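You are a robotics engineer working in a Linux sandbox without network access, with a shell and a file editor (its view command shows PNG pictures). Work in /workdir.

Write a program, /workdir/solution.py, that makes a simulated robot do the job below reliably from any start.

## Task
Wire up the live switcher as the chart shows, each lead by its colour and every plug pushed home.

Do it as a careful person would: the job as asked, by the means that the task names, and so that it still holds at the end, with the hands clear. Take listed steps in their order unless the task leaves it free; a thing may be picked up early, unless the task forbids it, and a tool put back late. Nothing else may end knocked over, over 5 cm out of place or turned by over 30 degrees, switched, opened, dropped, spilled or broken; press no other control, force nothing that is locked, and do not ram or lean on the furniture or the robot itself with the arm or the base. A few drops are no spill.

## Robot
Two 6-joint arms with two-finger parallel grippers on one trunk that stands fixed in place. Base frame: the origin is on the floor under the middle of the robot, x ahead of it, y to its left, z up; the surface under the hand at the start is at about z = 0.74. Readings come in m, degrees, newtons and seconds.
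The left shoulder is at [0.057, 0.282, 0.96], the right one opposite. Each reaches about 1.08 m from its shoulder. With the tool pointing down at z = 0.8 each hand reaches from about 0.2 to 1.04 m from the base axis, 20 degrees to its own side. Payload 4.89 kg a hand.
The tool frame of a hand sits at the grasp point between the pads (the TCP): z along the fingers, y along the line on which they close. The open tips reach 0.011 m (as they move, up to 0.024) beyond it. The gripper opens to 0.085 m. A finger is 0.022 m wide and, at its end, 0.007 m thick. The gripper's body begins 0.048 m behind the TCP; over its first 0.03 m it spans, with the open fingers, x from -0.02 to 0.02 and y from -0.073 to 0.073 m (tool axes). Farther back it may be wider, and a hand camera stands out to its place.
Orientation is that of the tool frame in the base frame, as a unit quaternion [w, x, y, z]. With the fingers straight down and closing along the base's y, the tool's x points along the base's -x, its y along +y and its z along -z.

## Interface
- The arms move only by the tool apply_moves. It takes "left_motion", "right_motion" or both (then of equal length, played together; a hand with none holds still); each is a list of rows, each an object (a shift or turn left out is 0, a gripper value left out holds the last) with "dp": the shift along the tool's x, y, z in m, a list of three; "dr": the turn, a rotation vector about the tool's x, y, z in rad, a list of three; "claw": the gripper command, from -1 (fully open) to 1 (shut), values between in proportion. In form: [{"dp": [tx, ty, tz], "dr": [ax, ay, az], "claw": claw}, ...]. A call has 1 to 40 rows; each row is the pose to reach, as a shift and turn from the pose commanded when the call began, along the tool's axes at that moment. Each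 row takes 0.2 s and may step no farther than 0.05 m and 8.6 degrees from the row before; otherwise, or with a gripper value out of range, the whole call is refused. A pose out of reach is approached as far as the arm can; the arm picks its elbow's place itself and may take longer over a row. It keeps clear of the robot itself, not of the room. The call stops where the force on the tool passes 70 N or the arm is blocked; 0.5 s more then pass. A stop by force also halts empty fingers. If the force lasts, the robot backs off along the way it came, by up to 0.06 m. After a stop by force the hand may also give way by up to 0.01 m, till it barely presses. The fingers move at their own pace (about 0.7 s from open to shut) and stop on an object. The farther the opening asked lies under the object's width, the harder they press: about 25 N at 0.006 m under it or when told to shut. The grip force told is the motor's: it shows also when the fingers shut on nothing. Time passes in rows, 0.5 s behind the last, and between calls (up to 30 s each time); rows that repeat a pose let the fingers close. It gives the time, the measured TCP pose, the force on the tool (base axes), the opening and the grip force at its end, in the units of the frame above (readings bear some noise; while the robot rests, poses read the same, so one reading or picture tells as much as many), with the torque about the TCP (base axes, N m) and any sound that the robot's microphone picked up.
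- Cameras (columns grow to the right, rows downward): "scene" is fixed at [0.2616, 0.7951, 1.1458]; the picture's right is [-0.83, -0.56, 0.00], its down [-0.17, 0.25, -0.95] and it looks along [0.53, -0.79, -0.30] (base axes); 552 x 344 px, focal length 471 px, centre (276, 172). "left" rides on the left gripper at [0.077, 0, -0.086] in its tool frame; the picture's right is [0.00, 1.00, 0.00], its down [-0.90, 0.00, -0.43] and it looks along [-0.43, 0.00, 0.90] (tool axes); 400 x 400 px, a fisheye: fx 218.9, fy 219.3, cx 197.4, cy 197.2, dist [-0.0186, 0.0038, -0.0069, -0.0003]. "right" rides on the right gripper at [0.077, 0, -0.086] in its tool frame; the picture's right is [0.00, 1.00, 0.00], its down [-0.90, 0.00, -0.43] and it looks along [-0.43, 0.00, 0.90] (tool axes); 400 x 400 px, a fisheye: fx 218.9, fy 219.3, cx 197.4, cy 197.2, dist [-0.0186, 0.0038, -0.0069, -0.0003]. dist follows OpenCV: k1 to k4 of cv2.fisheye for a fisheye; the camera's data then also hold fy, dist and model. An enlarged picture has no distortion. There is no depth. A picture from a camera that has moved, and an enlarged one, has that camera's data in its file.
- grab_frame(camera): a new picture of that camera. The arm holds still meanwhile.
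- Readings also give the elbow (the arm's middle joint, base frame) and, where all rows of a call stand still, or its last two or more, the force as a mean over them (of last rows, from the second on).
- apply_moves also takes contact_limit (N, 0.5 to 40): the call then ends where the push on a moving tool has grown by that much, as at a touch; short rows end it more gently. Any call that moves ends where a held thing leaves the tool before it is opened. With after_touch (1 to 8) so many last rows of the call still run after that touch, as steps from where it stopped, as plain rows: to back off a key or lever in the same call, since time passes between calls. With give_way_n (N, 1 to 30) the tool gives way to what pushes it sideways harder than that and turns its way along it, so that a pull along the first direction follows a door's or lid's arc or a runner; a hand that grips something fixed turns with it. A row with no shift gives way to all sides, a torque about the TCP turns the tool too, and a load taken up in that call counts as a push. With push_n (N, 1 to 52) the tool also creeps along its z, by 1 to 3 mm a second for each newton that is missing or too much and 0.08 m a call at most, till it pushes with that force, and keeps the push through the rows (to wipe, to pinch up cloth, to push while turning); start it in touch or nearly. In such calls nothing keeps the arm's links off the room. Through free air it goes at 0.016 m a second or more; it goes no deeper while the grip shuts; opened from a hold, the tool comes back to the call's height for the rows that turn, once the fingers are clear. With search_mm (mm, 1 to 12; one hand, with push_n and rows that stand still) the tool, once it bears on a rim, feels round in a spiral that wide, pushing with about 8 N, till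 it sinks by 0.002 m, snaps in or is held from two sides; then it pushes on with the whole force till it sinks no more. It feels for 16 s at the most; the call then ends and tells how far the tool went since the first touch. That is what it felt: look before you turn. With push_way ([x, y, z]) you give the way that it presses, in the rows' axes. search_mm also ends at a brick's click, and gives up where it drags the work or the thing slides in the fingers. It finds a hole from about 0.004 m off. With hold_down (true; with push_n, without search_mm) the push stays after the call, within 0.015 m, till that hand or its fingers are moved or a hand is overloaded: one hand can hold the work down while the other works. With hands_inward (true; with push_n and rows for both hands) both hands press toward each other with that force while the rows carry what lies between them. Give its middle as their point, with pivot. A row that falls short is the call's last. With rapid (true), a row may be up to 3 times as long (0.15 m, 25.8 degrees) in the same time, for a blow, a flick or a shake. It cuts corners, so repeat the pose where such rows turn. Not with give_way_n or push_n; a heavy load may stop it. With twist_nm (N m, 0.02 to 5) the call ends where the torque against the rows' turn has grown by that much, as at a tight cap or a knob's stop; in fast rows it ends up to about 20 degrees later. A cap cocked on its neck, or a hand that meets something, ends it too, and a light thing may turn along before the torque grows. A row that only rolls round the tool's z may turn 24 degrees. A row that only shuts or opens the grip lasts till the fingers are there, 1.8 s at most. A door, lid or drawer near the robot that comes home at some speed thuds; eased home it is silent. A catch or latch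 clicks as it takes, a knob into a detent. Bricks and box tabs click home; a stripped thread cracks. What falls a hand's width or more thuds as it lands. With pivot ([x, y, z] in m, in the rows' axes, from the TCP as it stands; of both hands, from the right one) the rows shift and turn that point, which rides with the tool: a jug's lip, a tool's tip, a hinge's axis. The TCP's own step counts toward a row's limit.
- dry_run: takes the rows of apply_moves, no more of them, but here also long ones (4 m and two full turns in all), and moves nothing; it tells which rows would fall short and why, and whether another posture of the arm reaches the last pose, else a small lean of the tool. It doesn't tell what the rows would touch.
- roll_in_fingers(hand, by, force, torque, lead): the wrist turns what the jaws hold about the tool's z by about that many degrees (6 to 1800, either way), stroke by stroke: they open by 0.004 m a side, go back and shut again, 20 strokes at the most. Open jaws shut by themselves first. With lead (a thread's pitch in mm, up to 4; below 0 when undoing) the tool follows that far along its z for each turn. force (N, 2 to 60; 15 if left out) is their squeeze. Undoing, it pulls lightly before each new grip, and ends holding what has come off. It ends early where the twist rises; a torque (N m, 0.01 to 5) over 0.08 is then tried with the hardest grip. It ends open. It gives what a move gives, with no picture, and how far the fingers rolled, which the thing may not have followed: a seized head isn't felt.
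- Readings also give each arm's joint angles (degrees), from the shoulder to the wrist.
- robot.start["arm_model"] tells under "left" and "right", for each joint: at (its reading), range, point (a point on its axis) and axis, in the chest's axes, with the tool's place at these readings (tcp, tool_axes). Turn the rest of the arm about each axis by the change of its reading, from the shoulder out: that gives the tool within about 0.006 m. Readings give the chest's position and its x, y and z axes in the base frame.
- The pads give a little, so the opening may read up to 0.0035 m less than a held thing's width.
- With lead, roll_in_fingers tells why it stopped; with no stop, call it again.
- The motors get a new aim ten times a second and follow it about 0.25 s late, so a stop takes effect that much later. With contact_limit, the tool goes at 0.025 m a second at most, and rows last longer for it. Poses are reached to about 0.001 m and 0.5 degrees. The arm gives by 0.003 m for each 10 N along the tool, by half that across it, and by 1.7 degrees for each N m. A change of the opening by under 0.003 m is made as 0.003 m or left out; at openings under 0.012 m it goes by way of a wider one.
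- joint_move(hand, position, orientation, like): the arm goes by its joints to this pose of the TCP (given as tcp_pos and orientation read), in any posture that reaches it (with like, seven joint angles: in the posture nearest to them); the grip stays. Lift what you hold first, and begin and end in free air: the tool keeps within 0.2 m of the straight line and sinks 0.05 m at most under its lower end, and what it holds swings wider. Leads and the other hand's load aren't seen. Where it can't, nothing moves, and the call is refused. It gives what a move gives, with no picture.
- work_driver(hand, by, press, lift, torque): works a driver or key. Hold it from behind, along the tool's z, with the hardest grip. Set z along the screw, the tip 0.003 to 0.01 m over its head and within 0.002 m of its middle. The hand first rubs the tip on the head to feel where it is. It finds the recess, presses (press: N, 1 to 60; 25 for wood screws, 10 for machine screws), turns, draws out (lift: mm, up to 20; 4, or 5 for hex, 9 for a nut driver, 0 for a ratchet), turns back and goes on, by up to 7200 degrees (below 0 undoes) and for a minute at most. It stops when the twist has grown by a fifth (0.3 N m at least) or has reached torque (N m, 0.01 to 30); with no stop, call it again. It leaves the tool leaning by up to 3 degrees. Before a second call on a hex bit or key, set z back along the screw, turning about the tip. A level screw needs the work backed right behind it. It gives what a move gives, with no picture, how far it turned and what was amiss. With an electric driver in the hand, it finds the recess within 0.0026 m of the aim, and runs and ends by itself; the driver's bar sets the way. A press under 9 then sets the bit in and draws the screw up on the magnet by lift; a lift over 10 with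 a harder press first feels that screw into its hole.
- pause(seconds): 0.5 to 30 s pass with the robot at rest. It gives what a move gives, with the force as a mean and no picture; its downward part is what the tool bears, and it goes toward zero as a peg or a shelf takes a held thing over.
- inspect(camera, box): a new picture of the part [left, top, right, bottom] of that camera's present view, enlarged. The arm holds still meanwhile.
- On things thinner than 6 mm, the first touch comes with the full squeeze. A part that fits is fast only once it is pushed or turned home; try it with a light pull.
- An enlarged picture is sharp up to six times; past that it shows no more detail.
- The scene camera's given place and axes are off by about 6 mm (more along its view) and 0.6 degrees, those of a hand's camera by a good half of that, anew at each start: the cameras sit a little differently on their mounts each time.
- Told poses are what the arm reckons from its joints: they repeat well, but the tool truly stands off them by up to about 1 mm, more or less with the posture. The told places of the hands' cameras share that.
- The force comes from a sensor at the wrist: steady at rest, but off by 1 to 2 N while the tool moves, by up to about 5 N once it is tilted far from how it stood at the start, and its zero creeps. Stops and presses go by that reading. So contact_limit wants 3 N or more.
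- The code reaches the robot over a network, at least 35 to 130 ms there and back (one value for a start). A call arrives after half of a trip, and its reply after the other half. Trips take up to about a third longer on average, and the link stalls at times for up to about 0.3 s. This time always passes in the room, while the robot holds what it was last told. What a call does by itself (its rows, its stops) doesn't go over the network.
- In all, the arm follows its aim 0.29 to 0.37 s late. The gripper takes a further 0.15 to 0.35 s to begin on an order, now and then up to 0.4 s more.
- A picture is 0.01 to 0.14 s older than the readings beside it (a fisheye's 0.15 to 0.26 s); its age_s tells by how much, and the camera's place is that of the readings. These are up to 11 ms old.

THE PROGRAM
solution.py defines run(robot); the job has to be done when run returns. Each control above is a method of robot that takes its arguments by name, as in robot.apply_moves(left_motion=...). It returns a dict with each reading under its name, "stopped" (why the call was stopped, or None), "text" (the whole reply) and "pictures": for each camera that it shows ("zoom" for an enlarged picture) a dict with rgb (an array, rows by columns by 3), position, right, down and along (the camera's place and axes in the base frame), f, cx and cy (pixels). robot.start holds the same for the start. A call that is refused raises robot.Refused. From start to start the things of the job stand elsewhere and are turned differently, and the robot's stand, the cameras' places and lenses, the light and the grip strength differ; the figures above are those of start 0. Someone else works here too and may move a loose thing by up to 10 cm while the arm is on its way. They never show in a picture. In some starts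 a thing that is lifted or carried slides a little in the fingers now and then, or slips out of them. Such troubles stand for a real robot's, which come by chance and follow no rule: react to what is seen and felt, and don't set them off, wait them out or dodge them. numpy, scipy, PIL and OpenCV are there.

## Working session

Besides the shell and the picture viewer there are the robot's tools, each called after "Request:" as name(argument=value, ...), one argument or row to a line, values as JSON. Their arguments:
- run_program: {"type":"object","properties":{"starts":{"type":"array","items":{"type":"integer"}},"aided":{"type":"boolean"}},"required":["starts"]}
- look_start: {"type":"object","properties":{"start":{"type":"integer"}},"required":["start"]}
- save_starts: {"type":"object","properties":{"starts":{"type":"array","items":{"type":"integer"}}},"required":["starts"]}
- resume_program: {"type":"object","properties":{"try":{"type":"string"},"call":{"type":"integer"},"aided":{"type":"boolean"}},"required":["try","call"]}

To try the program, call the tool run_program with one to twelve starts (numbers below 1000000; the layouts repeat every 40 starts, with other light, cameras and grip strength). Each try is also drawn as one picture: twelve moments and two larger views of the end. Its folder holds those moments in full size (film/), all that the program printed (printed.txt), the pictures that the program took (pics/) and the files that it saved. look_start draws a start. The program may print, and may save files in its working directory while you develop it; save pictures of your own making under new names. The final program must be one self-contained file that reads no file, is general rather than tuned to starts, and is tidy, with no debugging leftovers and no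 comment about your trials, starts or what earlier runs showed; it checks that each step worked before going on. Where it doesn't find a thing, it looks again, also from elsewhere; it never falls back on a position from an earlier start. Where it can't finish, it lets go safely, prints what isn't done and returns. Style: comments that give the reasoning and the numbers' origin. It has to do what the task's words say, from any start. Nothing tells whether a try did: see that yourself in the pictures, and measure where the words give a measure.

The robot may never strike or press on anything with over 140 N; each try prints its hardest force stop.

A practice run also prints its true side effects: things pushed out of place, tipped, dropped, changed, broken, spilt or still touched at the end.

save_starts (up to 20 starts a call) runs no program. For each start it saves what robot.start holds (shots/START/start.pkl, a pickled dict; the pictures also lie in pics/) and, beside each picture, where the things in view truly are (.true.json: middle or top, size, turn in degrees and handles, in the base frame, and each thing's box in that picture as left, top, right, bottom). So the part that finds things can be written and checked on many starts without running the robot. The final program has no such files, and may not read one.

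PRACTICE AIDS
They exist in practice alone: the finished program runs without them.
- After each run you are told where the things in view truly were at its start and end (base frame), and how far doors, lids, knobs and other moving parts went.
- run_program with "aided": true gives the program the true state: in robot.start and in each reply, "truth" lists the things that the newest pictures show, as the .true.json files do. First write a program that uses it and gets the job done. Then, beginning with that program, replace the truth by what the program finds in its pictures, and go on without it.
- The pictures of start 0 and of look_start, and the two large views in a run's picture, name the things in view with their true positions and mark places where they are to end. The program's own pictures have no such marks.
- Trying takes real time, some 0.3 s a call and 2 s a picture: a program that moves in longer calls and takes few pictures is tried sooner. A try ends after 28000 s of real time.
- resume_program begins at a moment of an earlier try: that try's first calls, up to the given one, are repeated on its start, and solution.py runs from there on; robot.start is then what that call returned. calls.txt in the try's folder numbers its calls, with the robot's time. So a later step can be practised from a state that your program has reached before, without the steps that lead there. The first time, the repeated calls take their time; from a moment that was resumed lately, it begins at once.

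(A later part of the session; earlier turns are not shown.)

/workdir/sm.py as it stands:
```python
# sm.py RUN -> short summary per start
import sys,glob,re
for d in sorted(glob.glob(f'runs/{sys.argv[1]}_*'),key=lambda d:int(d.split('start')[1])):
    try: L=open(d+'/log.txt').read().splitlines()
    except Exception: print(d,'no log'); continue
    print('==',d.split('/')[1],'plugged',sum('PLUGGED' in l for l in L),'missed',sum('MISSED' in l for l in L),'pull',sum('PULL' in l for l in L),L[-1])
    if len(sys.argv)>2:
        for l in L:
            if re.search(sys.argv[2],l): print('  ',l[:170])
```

Request:
run_program(
  starts=[10,5,8,15,18,21,22,23,24,25],
  aided=true,
)

```text
start 10: the program ran to its end; ended at 749 s after 426 calls; force stops 0; side effects: none; picture: runs/023_start10/film.png
truly, at the start (base frame, m): yellow lead middle [0.684, 0.255, 0.744]; yellow plug middle [0.835, 0.426, 0.746], turned -100.0 degrees; yellow plug middle [0.764, 0.042, 0.746], turned -100.0 degrees; green lead middle [0.658, 0.192, 0.743]; green plug middle [0.716, 0.309, 0.747], turned -80.0 degrees; green plug middle [0.751, 0.102, 0.747], turned -80.0 degrees; blue lead middle [0.659, -0.275, 0.744]; blue plug middle [0.768, -0.083, 0.747], turned -92.0 degrees; blue plug middle [0.748, -0.472, 0.746], turned -92.0 degrees; orange lead middle [0.704, -0.113, 0.743]; orange plug middle [0.801, -0.036, 0.745], turned -109.0 degrees; orange plug middle [0.732, -0.234, 0.745], turned -109.0 degrees; recorder middle [0.885, -0.218, 0.775], turned -91.0 degrees; monitor middle [0.919, -0.37, 0.842], turned -90.0 degrees; remote camera middle [0.92, 0.315, 0.817], turned -90.0 degrees
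truly, at the end (base frame, m): yellow lead middle [0.711, 0.134, 0.756]; yellow plug middle [0.835, 0.315, 0.78], turned -90.0 degrees; yellow plug middle [0.834, -0.041, 0.779], turned -89.0 degrees; green lead middle [0.746, 0.13, 0.785]; green plug middle [0.843, 0.184, 0.78], turned -94.0 degrees; green plug middle [0.845, 0.085, 0.78], turned -89.0 degrees; blue lead middle [0.707, -0.228, 0.757]; blue plug middle [0.834, -0.083, 0.78], turned -90.0 degrees; blue plug middle [0.834, -0.37, 0.78], turned -90.0 degrees; orange lead middle [0.734, -0.157, 0.768]; orange plug middle [0.834, -0.124, 0.78], turned -92.0 degrees; orange plug middle [0.803, -0.215, 0.78], turned -91.0 degrees; recorder middle [0.889, -0.218, 0.775], turned -92.0 degrees; desk microphone middle [0.918, 0.18, 0.872], turned -94.0 degrees; remote camera middle [0.921, 0.315, 0.817], turned -90.0 degrees; monitor middle [0.92, -0.37, 0.842], turned -90.0 degrees
once more, as the fingers met something 0.005 m above the desk
once more, as the fingers met something 0.005 m above the desk
done: every plug is home

start 5: the program ran to its end; ended at 550 s after 295 calls; force stops 0; side effects: none; picture: runs/023_start5/film.png
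truly, at the start (base frame, m): yellow lead middle [0.681, 0.229, 0.743]; yellow plug middle [0.809, 0.4, 0.746], turned -101.0 degrees; yellow plug middle [0.761, 0.024, 0.746], turned -101.0 degrees; green lead middle [0.703, 0.26, 0.743]; green plug middle [0.799, 0.35, 0.747], turned -99.0 degrees; green plug middle [0.758, 0.143, 0.747], turned -100.0 degrees; blue lead middle [0.663, -0.241, 0.743]; blue plug middle [0.79, -0.062, 0.746], turned -100.0 degrees; blue plug middle [0.723, -0.447, 0.746], turned -98.0 degrees; orange lead middle [0.685, -0.242, 0.745]; orange plug middle [0.71, -0.121, 0.746], turned -71.0 degrees; orange plug middle [0.783, -0.322, 0.745], turned -74.0 degrees; monitor middle [0.919, -0.37, 0.842], turned -90.0 degrees; desk microphone middle [0.888, 0.173, 0.872], turned -88.0 degrees; remote camera middle [0.919, 0.307, 0.817], turned -88.0 degrees; recorder middle [0.913, -0.222, 0.775], turned -89.0 degrees
truly, at the end (base frame, m): yellow lead middle [0.72, 0.13, 0.757]; yellow plug middle [0.833, 0.305, 0.78], turned -89.0 degrees; yellow plug middle [0.834, -0.041, 0.78], turned -90.0 degrees; green lead middle [0.737, 0.117, 0.77]; green plug middle [0.823, 0.169, 0.78], turned -89.0 degrees; green plug middle [0.845, 0.084, 0.78], turned -90.0 degrees; blue lead middle [0.707, -0.225, 0.758]; blue plug middle [0.834, -0.084, 0.78], turned -90.0 degrees; blue plug middle [0.834, -0.37, 0.78], turned -90.0 degrees; orange lead middle [0.748, -0.172, 0.767]; orange plug middle [0.834, -0.125, 0.78], turned -91.0 degrees; orange plug middle [0.833, -0.224, 0.78], turned -89.0 degrees; desk microphone middle [0.898, 0.172, 0.872], turned -88.0 degrees; remote camera middle [0.919, 0.307, 0.817], turned -88.0 degrees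; recorder middle [0.919, -0.221, 0.775], turned -89.0 degrees; monitor middle [0.92, -0.37, 0.842], turned -90.0 degrees
done: every plug is home

start 8: the program ran to its end; ended at 642 s after 366 calls; force stops 0; side effects: none; picture: runs/023_start8/film.png
truly, at the start (base frame, m): yellow lead middle [0.763, 0.217, 0.744]; yellow plug middle [0.887, 0.391, 0.746], turned -98.0 degrees; yellow plug middle [0.847, 0.024, 0.746], turned -91.0 degrees; green lead middle [0.749, 0.187, 0.745]; green plug middle [0.863, 0.237, 0.747], turned -123.0 degrees; green plug middle [0.776, 0.066, 0.747], turned -110.0 degrees; blue lead middle [0.68, -0.27, 0.743]; blue plug middle [0.812, -0.096, 0.746], turned -101.0 degrees; blue plug middle [0.741, -0.479, 0.746], turned -100.0 degrees; orange lead middle [0.74, -0.311, 0.743]; orange plug middle [0.799, -0.202, 0.745], turned -86.0 degrees; orange plug middle [0.812, -0.411, 0.745], turned -86.0 degrees; monitor middle [0.969, -0.42, 0.842], turned -90.0 degrees
truly, at the end (base frame, m): yellow lead middle [0.774, 0.086, 0.758]; yellow plug middle [0.885, 0.265, 0.78], turned -90.0 degrees; yellow plug middle [0.884, -0.091, 0.78], turned -90.0 degrees; green lead middle [0.788, 0.064, 0.767]; green plug middle [0.875, 0.117, 0.78], turned -85.0 degrees; green plug middle [0.895, 0.034, 0.78], turned -89.0 degrees; blue lead middle [0.757, -0.275, 0.758]; blue plug middle [0.884, -0.133, 0.78], turned -90.0 degrees; blue plug middle [0.884, -0.42, 0.78], turned -90.0 degrees; orange lead middle [0.798, -0.223, 0.767]; orange plug middle [0.884, -0.175, 0.78], turned -91.0 degrees; orange plug middle [0.883, -0.27, 0.78], turned -84.0 degrees; desk microphone middle [0.95, 0.124, 0.872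], turned -85.0 degrees; remote camera middle [0.971, 0.265, 0.817], turned -90.0 degrees; recorder middle [0.97, -0.268, 0.775], turned -90.0 degrees; monitor middle [0.97, -0.42, 0.842], turned -90.0 degrees
once more, as the green plug is no longer between the fingers
done: every plug is home

start 15: the program ran to its end; ended at 548 s after 319 calls; force stops 0; side effects: none; picture: runs/023_start15/film.png
truly, at the start (base frame, m): yellow lead middle [0.621, 0.191, 0.743]; yellow plug middle [0.757, 0.362, 0.746], turned -102.0 degrees; yellow plug middle [0.677, -0.02, 0.746], turned -102.0 degrees; green lead middle [0.67, 0.18, 0.743]; green plug middle [0.752, 0.281, 0.747], turned -93.0 degrees; green plug middle [0.741, 0.071, 0.747], turned -93.0 degrees; blue lead middle [0.653, -0.214, 0.743]; blue plug middle [0.783, -0.023, 0.746], turned -94.0 degrees; blue plug middle [0.754, -0.412, 0.746], turned -94.0 degrees; orange lead middle [0.67, -0.182, 0.743]; orange plug middle [0.765, -0.102, 0.745], turned -108.0 degrees; orange plug middle [0.7, -0.302, 0.745], turned -108.0 degrees
truly, at the end (base frame, m): yellow lead middle [0.723, 0.136, 0.757]; yellow plug middle [0.834, 0.315, 0.78], turned -90.0 degrees; yellow plug middle [0.834, -0.041, 0.78], turned -90.0 degrees; green lead middle [0.747, 0.131, 0.771]; green plug middle [0.845, 0.18, 0.78], turned -90.0 degrees; green plug middle [0.845, 0.085, 0.78], turned -90.0 degrees; blue lead middle [0.696, -0.227, 0.758]; blue plug middle [0.834, -0.083, 0.78], turned -90.0 degrees; blue plug middle [0.831, -0.37, 0.78], turned -93.0 degrees; orange lead middle [0.742, -0.165, 0.767]; orange plug middle [0.834, -0.125, 0.78], turned -91.0 degrees; orange plug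 middle [0.821, -0.216, 0.78], turned -88.0 degrees; recorder middle [0.907, -0.216, 0.775], turned -90.0 degrees; desk microphone middle [0.92, 0.18, 0.872], turned -90.0 degrees; remote camera middle [0.92, 0.315, 0.817], turned -90.0 degrees; monitor middle [0.917, -0.375, 0.842], turned -93.0 degrees
done: every plug is home

start 18: the program ran to its end; ended at 523 s after 294 calls; force stops 0; side effects: none; picture: runs/023_start18/film.png
truly, at the start (base frame, m): yellow lead middle [0.625, 0.194, 0.743]; yellow plug middle [0.686, 0.404, 0.746], turned -79.0 degrees; yellow plug middle [0.758, 0.021, 0.746], turned -79.0 degrees; green lead middle [0.675, 0.219, 0.743]; green plug middle [0.756, 0.321, 0.747], turned -92.0 degrees; green plug middle [0.748, 0.111, 0.747], turned -92.0 degrees; blue lead middle [0.616, -0.229, 0.743]; blue plug middle [0.76, -0.064, 0.746], turned -104.0 degrees; blue plug middle [0.663, -0.442, 0.746], turned -104.0 degrees; orange lead middle [0.686, -0.244, 0.743]; orange plug middle [0.75, -0.137, 0.745], turned -89.0 degrees; orange plug middle [0.755, -0.347, 0.745], turned -89.0 degrees; monitor middle [0.919, -0.37, 0.842], turned -90.0 degrees; recorder middle [0.919, -0.225, 0.775], turned -90.0 degrees
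truly, at the end (base frame, m): yellow lead middle [0.72, 0.134, 0.757]; yellow plug middle [0.831, 0.308, 0.78], turned -92.0 degrees; yellow plug middle [0.834, -0.041, 0.78], turned -90.0 degrees; green lead middle [0.747, 0.131, 0.77]; green plug middle [0.845, 0.18, 0.78], turned -90.0 degrees; green plug middle [0.845, 0.084, 0.78], turned -90.0 degrees; blue lead middle [0.707, -0.225, 0.758]; blue plug middle [0.834, -0.083, 0.78], turned -90.0 degrees; blue plug middle [0.834, -0.37, 0.78], turned -90.0 degrees; orange lead middle [0.749, -0.173, 0.768]; orange plug middle [0.834, -0.125, 0.78], turned -91.0 degrees; orange plug middle [0.834, -0.225, 0.78], turned -89.0 degrees; remote camera middle [0.917, 0.305, 0.817], turned -92.0 degrees; desk microphone middle [0.921, 0.179, 0.872], turned -90.0 degrees; recorder middle [0.92, -0.225, 0.775], turned -90.0 degrees; monitor middle [0.92, -0.37, 0.842], turned -90.0 degrees
done: every plug is home

start 21: the program ran to its end; ended at 589 s after 344 calls; force stops 0; side effects: none; picture: runs/023_start21/film.png
truly, at the start (base frame, m): yellow lead middle [0.611, 0.119, 0.743]; yellow plug middle [0.705, 0.316, 0.746], turned -89.0 degrees; yellow plug middle [0.713, -0.074, 0.746], turned -89.0 degrees; green lead middle [0.663, 0.137, 0.743]; green plug middle [0.74, 0.241, 0.747], turned -90.0 degrees; green plug middle [0.738, 0.031, 0.747], turned -90.0 degrees; blue lead middle [0.681, -0.291, 0.744]; blue plug middle [0.78, -0.083, 0.746], turned -92.0 degrees; blue plug middle [0.762, -0.473, 0.746], turned -93.0 degrees; orange lead middle [0.686, -0.252, 0.744]; orange plug middle [0.789, -0.185, 0.745], turned -115.0 degrees; orange plug middle [0.704, -0.374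, 0.746], turned -113.0 degrees; monitor middle [0.902, -0.425, 0.842], turned -92.0 degrees; recorder middle [0.919, -0.275, 0.775], turned -90.0 degrees; switcher middle [0.919, -0.07, 0.78], turned -90.0 degrees
truly, at the end (base frame, m): yellow lead middle [0.723, 0.087, 0.757]; yellow plug middle [0.835, 0.264, 0.78], turned -90.0 degrees; yellow plug middle [0.834, -0.091, 0.78], turned -90.0 degrees; green lead middle [0.747, 0.081, 0.769]; green plug middle [0.845, 0.129, 0.78], turned -90.0 degrees; green plug middle [0.845, 0.035, 0.78], turned -90.0 degrees; blue lead middle [0.719, -0.312, 0.757]; blue plug middle [0.834, -0.133, 0.78], turned -90.0 degrees; blue plug middle [0.834, -0.427, 0.779], turned -89.0 degrees; orange lead middle [0.749, -0.222, 0.766]; orange plug middle [0.834, -0.175, 0.78], turned -91.0 degrees; orange plug middle [0.834, -0.276, 0.78], turned -90.0 degrees; desk microphone middle [0.92, 0.13, 0.872], turned -90.0 degrees; remote camera middle [0.921, 0.265, 0.817], turned -90.0 degrees; recorder middle [0.92, -0.275, 0.775], turned -90.0 degrees; monitor middle [0.92, -0.427, 0.842], turned -90.0 degrees
once more, as the right hand was stopped in row 7 (right hand): the held thing left 
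done: every plug is home

start 22: the program ran to its end; ended at 543 s after 306 calls; force stops 0; side effects: none; picture: runs/023_start22/film.png
truly, at the start (base frame, m): yellow lead middle [0.638, 0.174, 0.743]; yellow plug middle [0.712, 0.38, 0.746], turned -83.0 degrees; yellow plug middle [0.761, -0.007, 0.746], turned -83.0 degrees; green lead middle [0.682, 0.215, 0.743]; green plug middle [0.789, 0.288, 0.747], turned -109.0 degrees; green plug middle [0.719, 0.09, 0.747], turned -109.0 degrees; blue lead middle [0.62, -0.248, 0.743]; blue plug middle [0.674, -0.037, 0.746], turned -78.0 degrees; blue plug middle [0.757, -0.418, 0.746], turned -78.0 degrees; orange lead middle [0.727, -0.171, 0.743]; orange plug middle [0.793, -0.066, 0.745], turned -90.0 degrees; orange plug middle [0.792, -0.276, 0.745], turned -90.0 degrees; remote camera middle [0.92, 0.315, 0.817], turned -90.0 degrees; desk microphone middle [0.916, 0.175, 0.872], turned -85.0 degrees
truly, at the end (base frame, m): yellow lead middle [0.724, 0.135, 0.757]; yellow plug middle [0.835, 0.314, 0.78], turned -90.0 degrees; yellow plug middle [0.834, -0.043, 0.78], turned -90.0 degrees; green lead middle [0.745, 0.119, 0.77]; green plug middle [0.842, 0.167, 0.78], turned -85.0 degrees; green plug middle [0.845, 0.082, 0.78], turned -89.0 degrees; blue lead middle [0.707, -0.226, 0.758]; blue plug middle [0.834, -0.085, 0.78], turned -90.0 degrees; blue plug middle [0.834, -0.37, 0.78], turned -90.0 degrees; orange lead middle [0.748, -0.174, 0.768]; orange plug middle [0.834, -0.127, 0.78], turned -91.0 degrees; orange plug middle [0.834, -0.225, 0.78], turned -90.0 degrees; desk microphone middle [0.917, 0.174, 0.872], turned -85.0 degrees; remote camera middle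 [0.921, 0.315, 0.817], turned -90.0 degrees; recorder middle [0.92, -0.225, 0.775], turned -90.0 degrees; monitor middle [0.92, -0.37, 0.842], turned -90.0 degrees
done: every plug is home

start 23: the program ran to its end; ended at 532 s after 306 calls; force stops 0; side effects: none; picture: runs/023_start23/film.png
truly, at the start (base frame, m): yellow lead middle [0.654, 0.135, 0.743]; yellow plug middle [0.694, 0.35, 0.746], turned -74.0 degrees; yellow plug middle [0.803, -0.025, 0.746], turned -74.0 degrees; green lead middle [0.692, 0.14, 0.743]; green plug middle [0.781, 0.235, 0.747], turned -97.0 degrees; green plug middle [0.754, 0.026, 0.747], turned -97.0 degrees; blue lead middle [0.624, -0.308, 0.743]; blue plug middle [0.708, -0.107, 0.746], turned -86.0 degrees; blue plug middle [0.736, -0.496, 0.746], turned -86.0 degrees; orange lead middle [0.694, -0.306, 0.743]; orange plug middle [0.747, -0.193, 0.745], turned -83.0 degrees; orange plug middle [0.773, -0.402, 0.745], turned -83.0 degrees; recorder middle [0.919, -0.275, 0.775], turned -90.0 degrees
truly, at the end (base frame, m): yellow lead middle [0.724, 0.09, 0.757]; yellow plug middle [0.832, 0.27, 0.78], turned -90.0 degrees; yellow plug middle [0.834, -0.091, 0.78], turned -90.0 degrees; green lead middle [0.742, 0.071, 0.77]; green plug middle [0.835, 0.12, 0.78], turned -88.0 degrees; green plug middle [0.845, 0.034, 0.78], turned -90.0 degrees; blue lead middle [0.701, -0.273, 0.758]; blue plug middle [0.834, -0.133, 0.78], turned -90.0 degrees; blue plug middle [0.821, -0.423, 0.78], turned -92.0 degrees; orange lead middle [0.749, -0.223, 0.767]; orange plug middle [0.834, -0.175, 0.78], turned -91.0 degrees; orange plug middle [0.834, -0.276, 0.78], turned -90.0 degrees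; desk microphone middle [0.911, 0.122, 0.872], turned -88.0 degrees; monitor middle [0.907, -0.426, 0.842], turned -92.0 degrees; remote camera middle [0.918, 0.27, 0.817], turned -90.0 degrees; recorder middle [0.92, -0.275, 0.775], turned -90.0 degrees
done: every plug is home

start 24: the program ran to its end; ended at 514 s after 308 calls; force stops 0; side effects: none; picture: runs/023_start24/film.png
truly, at the start (base frame, m): yellow lead middle [0.692, 0.133, 0.743]; yellow plug middle [0.767, 0.338, 0.746], turned -83.0 degrees; yellow plug middle [0.812, -0.049, 0.746], turned -83.0 degrees; green lead middle [0.741, 0.149, 0.743]; green plug middle [0.843, 0.23, 0.747], turned -105.0 degrees; green plug middle [0.787, 0.027, 0.747], turned -105.0 degrees; blue lead middle [0.722, -0.325, 0.743]; blue plug middle [0.834, -0.138, 0.746], turned -94.0 degrees; blue plug middle [0.804, -0.527, 0.746], turned -94.0 degrees; orange lead middle [0.769, -0.314, 0.743]; orange plug middle [0.817, -0.2, 0.745], turned -81.0 degrees; orange plug middle [0.852, -0.407, 0.745], turned -80.0 degrees; monitor middle [0.97, -0.42, 0.842], turned -90.0 degrees
truly, at the end (base frame, m): yellow lead middle [0.773, 0.087, 0.757]; yellow plug middle [0.885, 0.265, 0.78], turned -90.0 degrees; yellow plug middle [0.884, -0.091, 0.78], turned -90.0 degrees; green lead middle [0.797, 0.081, 0.772]; green plug middle [0.895, 0.13, 0.78], turned -91.0 degrees; green plug middle [0.895, 0.035, 0.78], turned -90.0 degrees; blue lead middle [0.757, -0.274, 0.758]; blue plug middle [0.884, -0.133, 0.78], turned -90.0 degrees; blue plug middle [0.884, -0.42, 0.78], turned -90.0 degrees; orange lead middle [0.798, -0.223, 0.769]; orange plug middle [0.884, -0.175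, 0.78], turned -91.0 degrees; orange plug middle [0.885, -0.275, 0.78], turned -90.0 degrees; desk microphone middle [0.97, 0.13, 0.872], turned -90.0 degrees; remote camera middle [0.97, 0.265, 0.817], turned -90.0 degrees; recorder middle [0.97, -0.275, 0.775], turned -90.0 degrees; monitor middle [0.97, -0.42, 0.842], turned -90.0 degrees
done: every plug is home

start 25: the program ran to its end; ended at 662 s after 406 calls; force stops 0; side effects: none; picture: runs/023_start25/film.png
truly, at the start (base frame, m): yellow lead middle [0.692, 0.289, 0.743]; yellow plug middle [0.809, 0.473, 0.746], turned -96.0 degrees; yellow plug middle [0.771, 0.085, 0.746], turned -96.0 degrees; green lead middle [0.694, 0.232, 0.743]; green plug middle [0.772, 0.336, 0.747], turned -91.0 degrees; green plug middle [0.769, 0.126, 0.747], turned -91.0 degrees; blue lead middle [0.691, -0.165, 0.744]; blue plug middle [0.774, 0.026, 0.746], turned -93.0 degrees; blue plug middle [0.796, -0.361, 0.746], turned -90.0 degrees; orange lead middle [0.684, -0.106, 0.744]; orange plug middle [0.784, -0.033, 0.745], turned -112.0 degrees; orange plug middle [0.707, -0.226, 0.746], turned -111.0 degrees; remote camera middle [0.918, 0.375, 0.817], turned -87.0 degrees; desk microphone middle [0.895, 0.221, 0.872], turned -91.0 degrees
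truly, at the end (base frame, m): yellow lead middle [0.723, 0.187, 0.758]; yellow plug middle [0.832, 0.371, 0.78], turned -87.0 degrees; yellow plug middle [0.834, 0.008, 0.78], turned -90.0 degrees; green lead middle [0.739, 0.172, 0.773]; green plug middle [0.829, 0.222, 0.78], turned -91.0 degrees; green plug middle [0.845, 0.134, 0.78], turned -89.0 degrees; blue lead middle [0.721, -0.184, 0.762]; blue plug middle [0.834, -0.033, 0.78], turned -91.0 degrees; blue plug middle [0.834, -0.32, 0.78], turned -90.0 degrees; orange lead middle [0.749, -0.112, 0.772]; orange plug middle [0.833, -0.073, 0.779], turned -96.0 degrees; orange plug middle [0.834, -0.175, 0.78], turned -90.0 degrees; desk microphone middle [0.904, 0.221, 0.872], turned -91.0 degrees; remote camera middle [0.918, 0.375, 0.817], turned -87.0 degrees; recorder middle [0.92, -0.175, 0.775], turned -90.0 degrees; monitor middle [0.92, -0.32, 0.842], turned -90.0 degrees
once more, as the fingers met something 0.004 m above the desk
once more, as the fingers met something 0.004 m above the desk
done: every plug is home
```

```bash
cd /workdir && python3 sm.py 023 'MISSED|STUCK|TROUBLE|check' | cut -c1-260; wc -l src/*.py
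```

```text
== 023_start5 plugged 8 missed 0 pull 0 [295 t=550] cpu 36
   [275 t=506]   check yellow 0.98 [-0.6 -0.7  0.3] plug -0.3 face 0.0
   [277 t=509]   check yellow 0.94 [ 0.3  0.8 -2.3] plug 1.0 face 0.5
   [279 t=514]   check orange 0.98 [ 0.1 -1.1  0. ] plug 0.9 face 1.0
   [281 t=517]   check orange 0.93 [-1.7 -0.5  0.6] plug -1.2 face 0.0
   [285 t=526]   check green 0.98 [-2.7  0.3 -0.5] plug 0.4 face -1.0
   [287 t=529]   check green 0.96 [-0.6  0.4 -1.5] plug 1.3 face 1.0
   [290 t=533]   check blue 0.99 [ 0.1 -0.8  0.9] plug -0.4 face 0.0
   [293 t=542]   check blue 0.98 [-0.2 -0.4  0.2] plug -0.7 face 0.0
== 023_start8 plugged 8 missed 1 pull 0 [366 t=642] cpu 45
   [176 t=286]   MISSED SWITCHER MIC (0.9362 0.0344 0.7800) [27.6  0.1  0.2] 0.3deg
   [178 t=289] TROUBLE the green plug is no longer between the fingers
   [343 t=597]   check yellow 1.00 [ 0.9  0.2 -0.6] plug 0.9 face 0.0
   [345 t=600]   check yellow 0.98 [ 0.2  0.  -1.6] plug 0.4 face 1.0
   [348 t=605]   check orange 0.97 [ 0.9 -1.8 -0.1] plug 6.6 face 0.0
   [350 t=608]   check orange 0.98 [-0.1  0.8  0. ] plug -0.2 face 0.0
   [354 t=617]   check green 0.99 [-1.3 -0.1 -0.3] plug 1.2 face 0.5
   [357 t=620]   check green 0.99 [-0.7 -1.8 -0.6] plug 5.8 face 6.0
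   [360 t=625]   check blue 0.97 [ 0.9  0.8 -0. ] plug 0.7 face 0.5
   [364 t=633]   check blue 0.98 [ 1.1  0.8 -0.7] plug 0.3 face 0.0
== 023_start10 plugged 10 missed 0 pull 1 [426 t=749] cpu 52
   [216 t=365] TROUBLE the fingers met something 0.005 m above the desk
   [250 t=408] TROUBLE the fingers met something 0.005 m above the desk
   [382 t=651]   check yellow 0.98 [-5.2 -5.2 -0.5] plug 3.7 face 3.5
   [395 t=680]   check yellow 0.97 [ 0.6  0.4 -2. ] plug -0.4 face -0.5
   [398 t=684]   check orange 0.97 [ 1.6  0.4 -0.1] plug -0.2 face -2.0
   [401 t=688]   check orange 0.97 [-0.1 -1.5 -0.1] plug 0.8 face 2.0
   [405 t=697]   check green 0.98 [-9.6 -2.7  0.4] plug 2.1 face 1.5
   [417 t=727]   check green 0.95 [-0.9  1.2 -1.2] plug -3.7 face -4.0
   [420 t=731]   check blue 0.96 [ 2.5  0.4 -0.7] plug 0.8 face 0.0
   [424 t=740]   check blue 0.95 [-0.1  0.8 -1. ] plug -0.1 face 0.0
== 023_start15 plugged 8 missed 0 pull 0 [319 t=548] cpu 39
   [297 t=504]   check yellow 0.98 [ 1.5  0.1 -0.1] plug 0.4 face 0.0
   [299 t=507]   check yellow 0.94 [ 0.4 -0.2 -1.4] plug 0.3 face 0.5
   [302 t=511]   check orange 0.94 [ 0.2 -0.7 -0. ] plug 1.8 face 0.0
   [305 t=514]   check orange 0.96 [1.3 0.4 0.2] plug -1.0 face 0.0
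   [308 t=523]   check green 0.94 [-0.9 -0.4 -0.7] plug 0.9 face 0.0
   [311 t=527]   check green 0.96 [-0.1  0.1 -1.1] plug 0.4 face 0.5
   [314 t=531]   check blue 0.98 [ 1.7 -0.1  0.1] plug -3.1 face -3.0
   [317 t=540]   check blue 0.98 [1.5 0.1 0. ] plug -0.3 face 0.0
== 023_start18 plugged 8 missed 0 pull 0 [294 t=523] cpu 38
   [275 t=483]   check yellow 0.99 [ 1.2  0.4 -0.3] plug 0.6 face 0.0
   [277 t=486]   check yellow 0.97 [ 0.8 -0.1 -1.1] plug -1.6 face -1.5
   [279 t=489]   check orange 0.93 [ 1.  -0.  -0.5] plug 1.1 face 0.0
   [281 t=492]   check orange 0.96 [1.4 1.1 0.1] plug -0.4 face 0.0
   [284 t=500]   check green 0.97 [-0.6 -0.   0. ] plug 1.2 face 0.5
   [287 t=503]   check green 0.94 [ 0.5  0.3 -0.4] plug 0.2 face 0.5
   [289 t=507]   check blue 0.98 [-0.   0.4 -0.4] plug 0.2 face 0.0
   [292 t=515]   check blue 0.98 [ 2.   0.5 -0.8] plug 0.2 face 0.0
== 023_start21 plugged 8 missed 0 pull 0 [344 t=589] cpu 45
   [217 t=352] TROUBLE the right hand was stopped in row 7 (right hand): the held thing left the tool
   [322 t=548]   check yellow 0.96 [ 0.5  0.1 -0.8] plug -0.1 face 0.0
   [324 t=551]   check yellow 0.98 [ 0.2 -0.3 -1. ] plug -0.4 face 0.0
   [327 t=555]   check orange 0.98 [-0.4 -0.2 -0.4] plug 0.4 face 0.0
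   [330 t=558]   check orange 0.98 [-0.   0.6 -0.2] plug -1.0 face 0.0
   [333 t=566]   check green 0.98 [-1.3 -0.8  0.4] plug 0.1 face -0.5
   [335 t=569]   check green 0.99 [-1.2 -0.1 -0. ] plug -0.2 face 0.0
   [338 t=573]   check blue 1.00 [-0.3 -0.7 -0.9] plug 1.1 face 0.5
   [342 t=581]   check blue 0.98 [ 0.6 -0.  -0.5] plug -0.6 face 0.0
== 023_start22 plugged 8 missed 0 pull 0 [306 t=542] cpu 36
   [285 t=501]   check yellow 0.98 [-0.1  0.5 -0.3] plug 0.6 face 0.0
   [288 t=504]   check yellow 1.00 [ 0.2  0.3 -1.2] plug -0.1 face -0.5
   [290 t=508]   check orange 0.97 [ 1.6  0.4 -0.6] plug 0.6 face 0.0
   [292 t=511]   check orange 0.96 [ 0.5  3.2 -0.3] plug -0.6 face 0.0
   [296 t=519]   check green 0.92 [-1.2  0.5 -0.8] plug 0.4 face 0.0
   [299 t=522]   check green 0.93 [-0.1  0.6 -0.8] plug 5.2 face 5.0
   [301 t=526]   check blue 0.99 [0.3 0.7 0.1] plug 0.4 face 0.0
   [304 t=534]   check blue 0.92 [-0.   0.6 -0.1] plug 0.2 face 0.0
== 023_start23 plugged 8 missed 0 pull 0 [306 t=532] cpu 39
   [285 t=489]   check yellow 0.98 [ 0.9  0.  -0.9] plug 0.1 face -0.5
   [288 t=492]   check yellow 0.95 [ 0.6  0.8 -1.6] plug -0.2 face -0.5
   [290 t=496]   check orange 0.95 [ 2.2 -0.  -0.3] plug 0.2 face 0.0
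   [293 t=500]   check orange 0.94 [ 0.6  0.5 -0.1] plug -0.8 face 0.0
   [297 t=509]   check green 0.96 [ 0.1 -0.  -0.9] plug 0.5 face -0.5
   [299 t=512]   check green 0.96 [ 0.5  0.2 -1. ] plug 1.7 face 2.0
   [301 t=516]   check blue 0.97 [ 1.6 -0.2 -0.8] plug -1.9 face -2.0
   [304 t=524]   check blue 0.95 [ 1.6 -0.  -1.1] plug -0.2 face 0.0
== 023_start24 plugged 8 missed 0 pull 0 [308 t=514] cpu 36
   [285 t=472]   check yellow 1.00 [ 0.4 -0.2 -1. ] plug 0.0 face -0.5
   [288 t=475]   check yellow 0.96 [ 1.   0.3 -0.6] plug 0.3 face 0.0
   [290 t=479]   check orange 0.96 [ 0.5  0.1 -0.3] plug 0.1 face -0.5
   [293 t=482]   check orange 0.98 [ 0.1  0.3 -0.3] plug -0.7 face -0.5
   [297 t=490]   check green 0.99 [0.6 0.2 0.1] plug 1.0 face 0.0
   [300 t=493]   check green 1.00 [ 0.9  0.7 -0.3] plug -0.2 face 0.0
   [302 t=497]   check blue 0.97 [ 0.3  0.1 -0.2] plug -0.1 face -0.5
   [306 t=505]   check blue 0.98 [ 0.4 -0.3 -0.9] plug -0.3 face -0.5
== 023_start25 plugged 8 missed 0 pull 1 [406 t=662] cpu 51
   [225 t=342] TROUBLE the fingers met something 0.004 m above the desk
   [257 t=382] TROUBLE the fingers met something 0.004 m above the desk
   [382 t=612]   check yellow 0.99 [-0.1 -0.5 -0.9] plug 0.3 face 0.0
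   [387 t=620]   check yellow 0.98 [ 0.4 -0.4 -1.7] plug 2.6 face 3.0
   [389 t=625]   check orange 0.92 [-0.5 -0.1 -0.2] plug 0.6 face 0.0
   [392 t=629]   check orange 0.92 [-1.9  2.  -0.6] plug -5.4 face 0.5
   [396 t=638]   check green 0.99 [-1.6 -0.9 -0.3] plug 0.9 face 0.0
   [399 t=641]   check green 0.98 [ 0.3 -0.1 -0.9] plug -0.7 face -0.5
   [401 t=645]   check blue 1.00 [ 0.5 -0.6  0.1] plug 0.5 face 0.5
   [404 t=653]   check blue 0.96 [ 0.6 -0.3 -0.4] plug -0.4 face 0.5
  181 src/10_geom.py
  264 src/20_things.py
   66 src/30_sockets.py
   82 src/40_reading.py
  103 src/50_hand.py
  560 src/60_job.py
 1256 total
```

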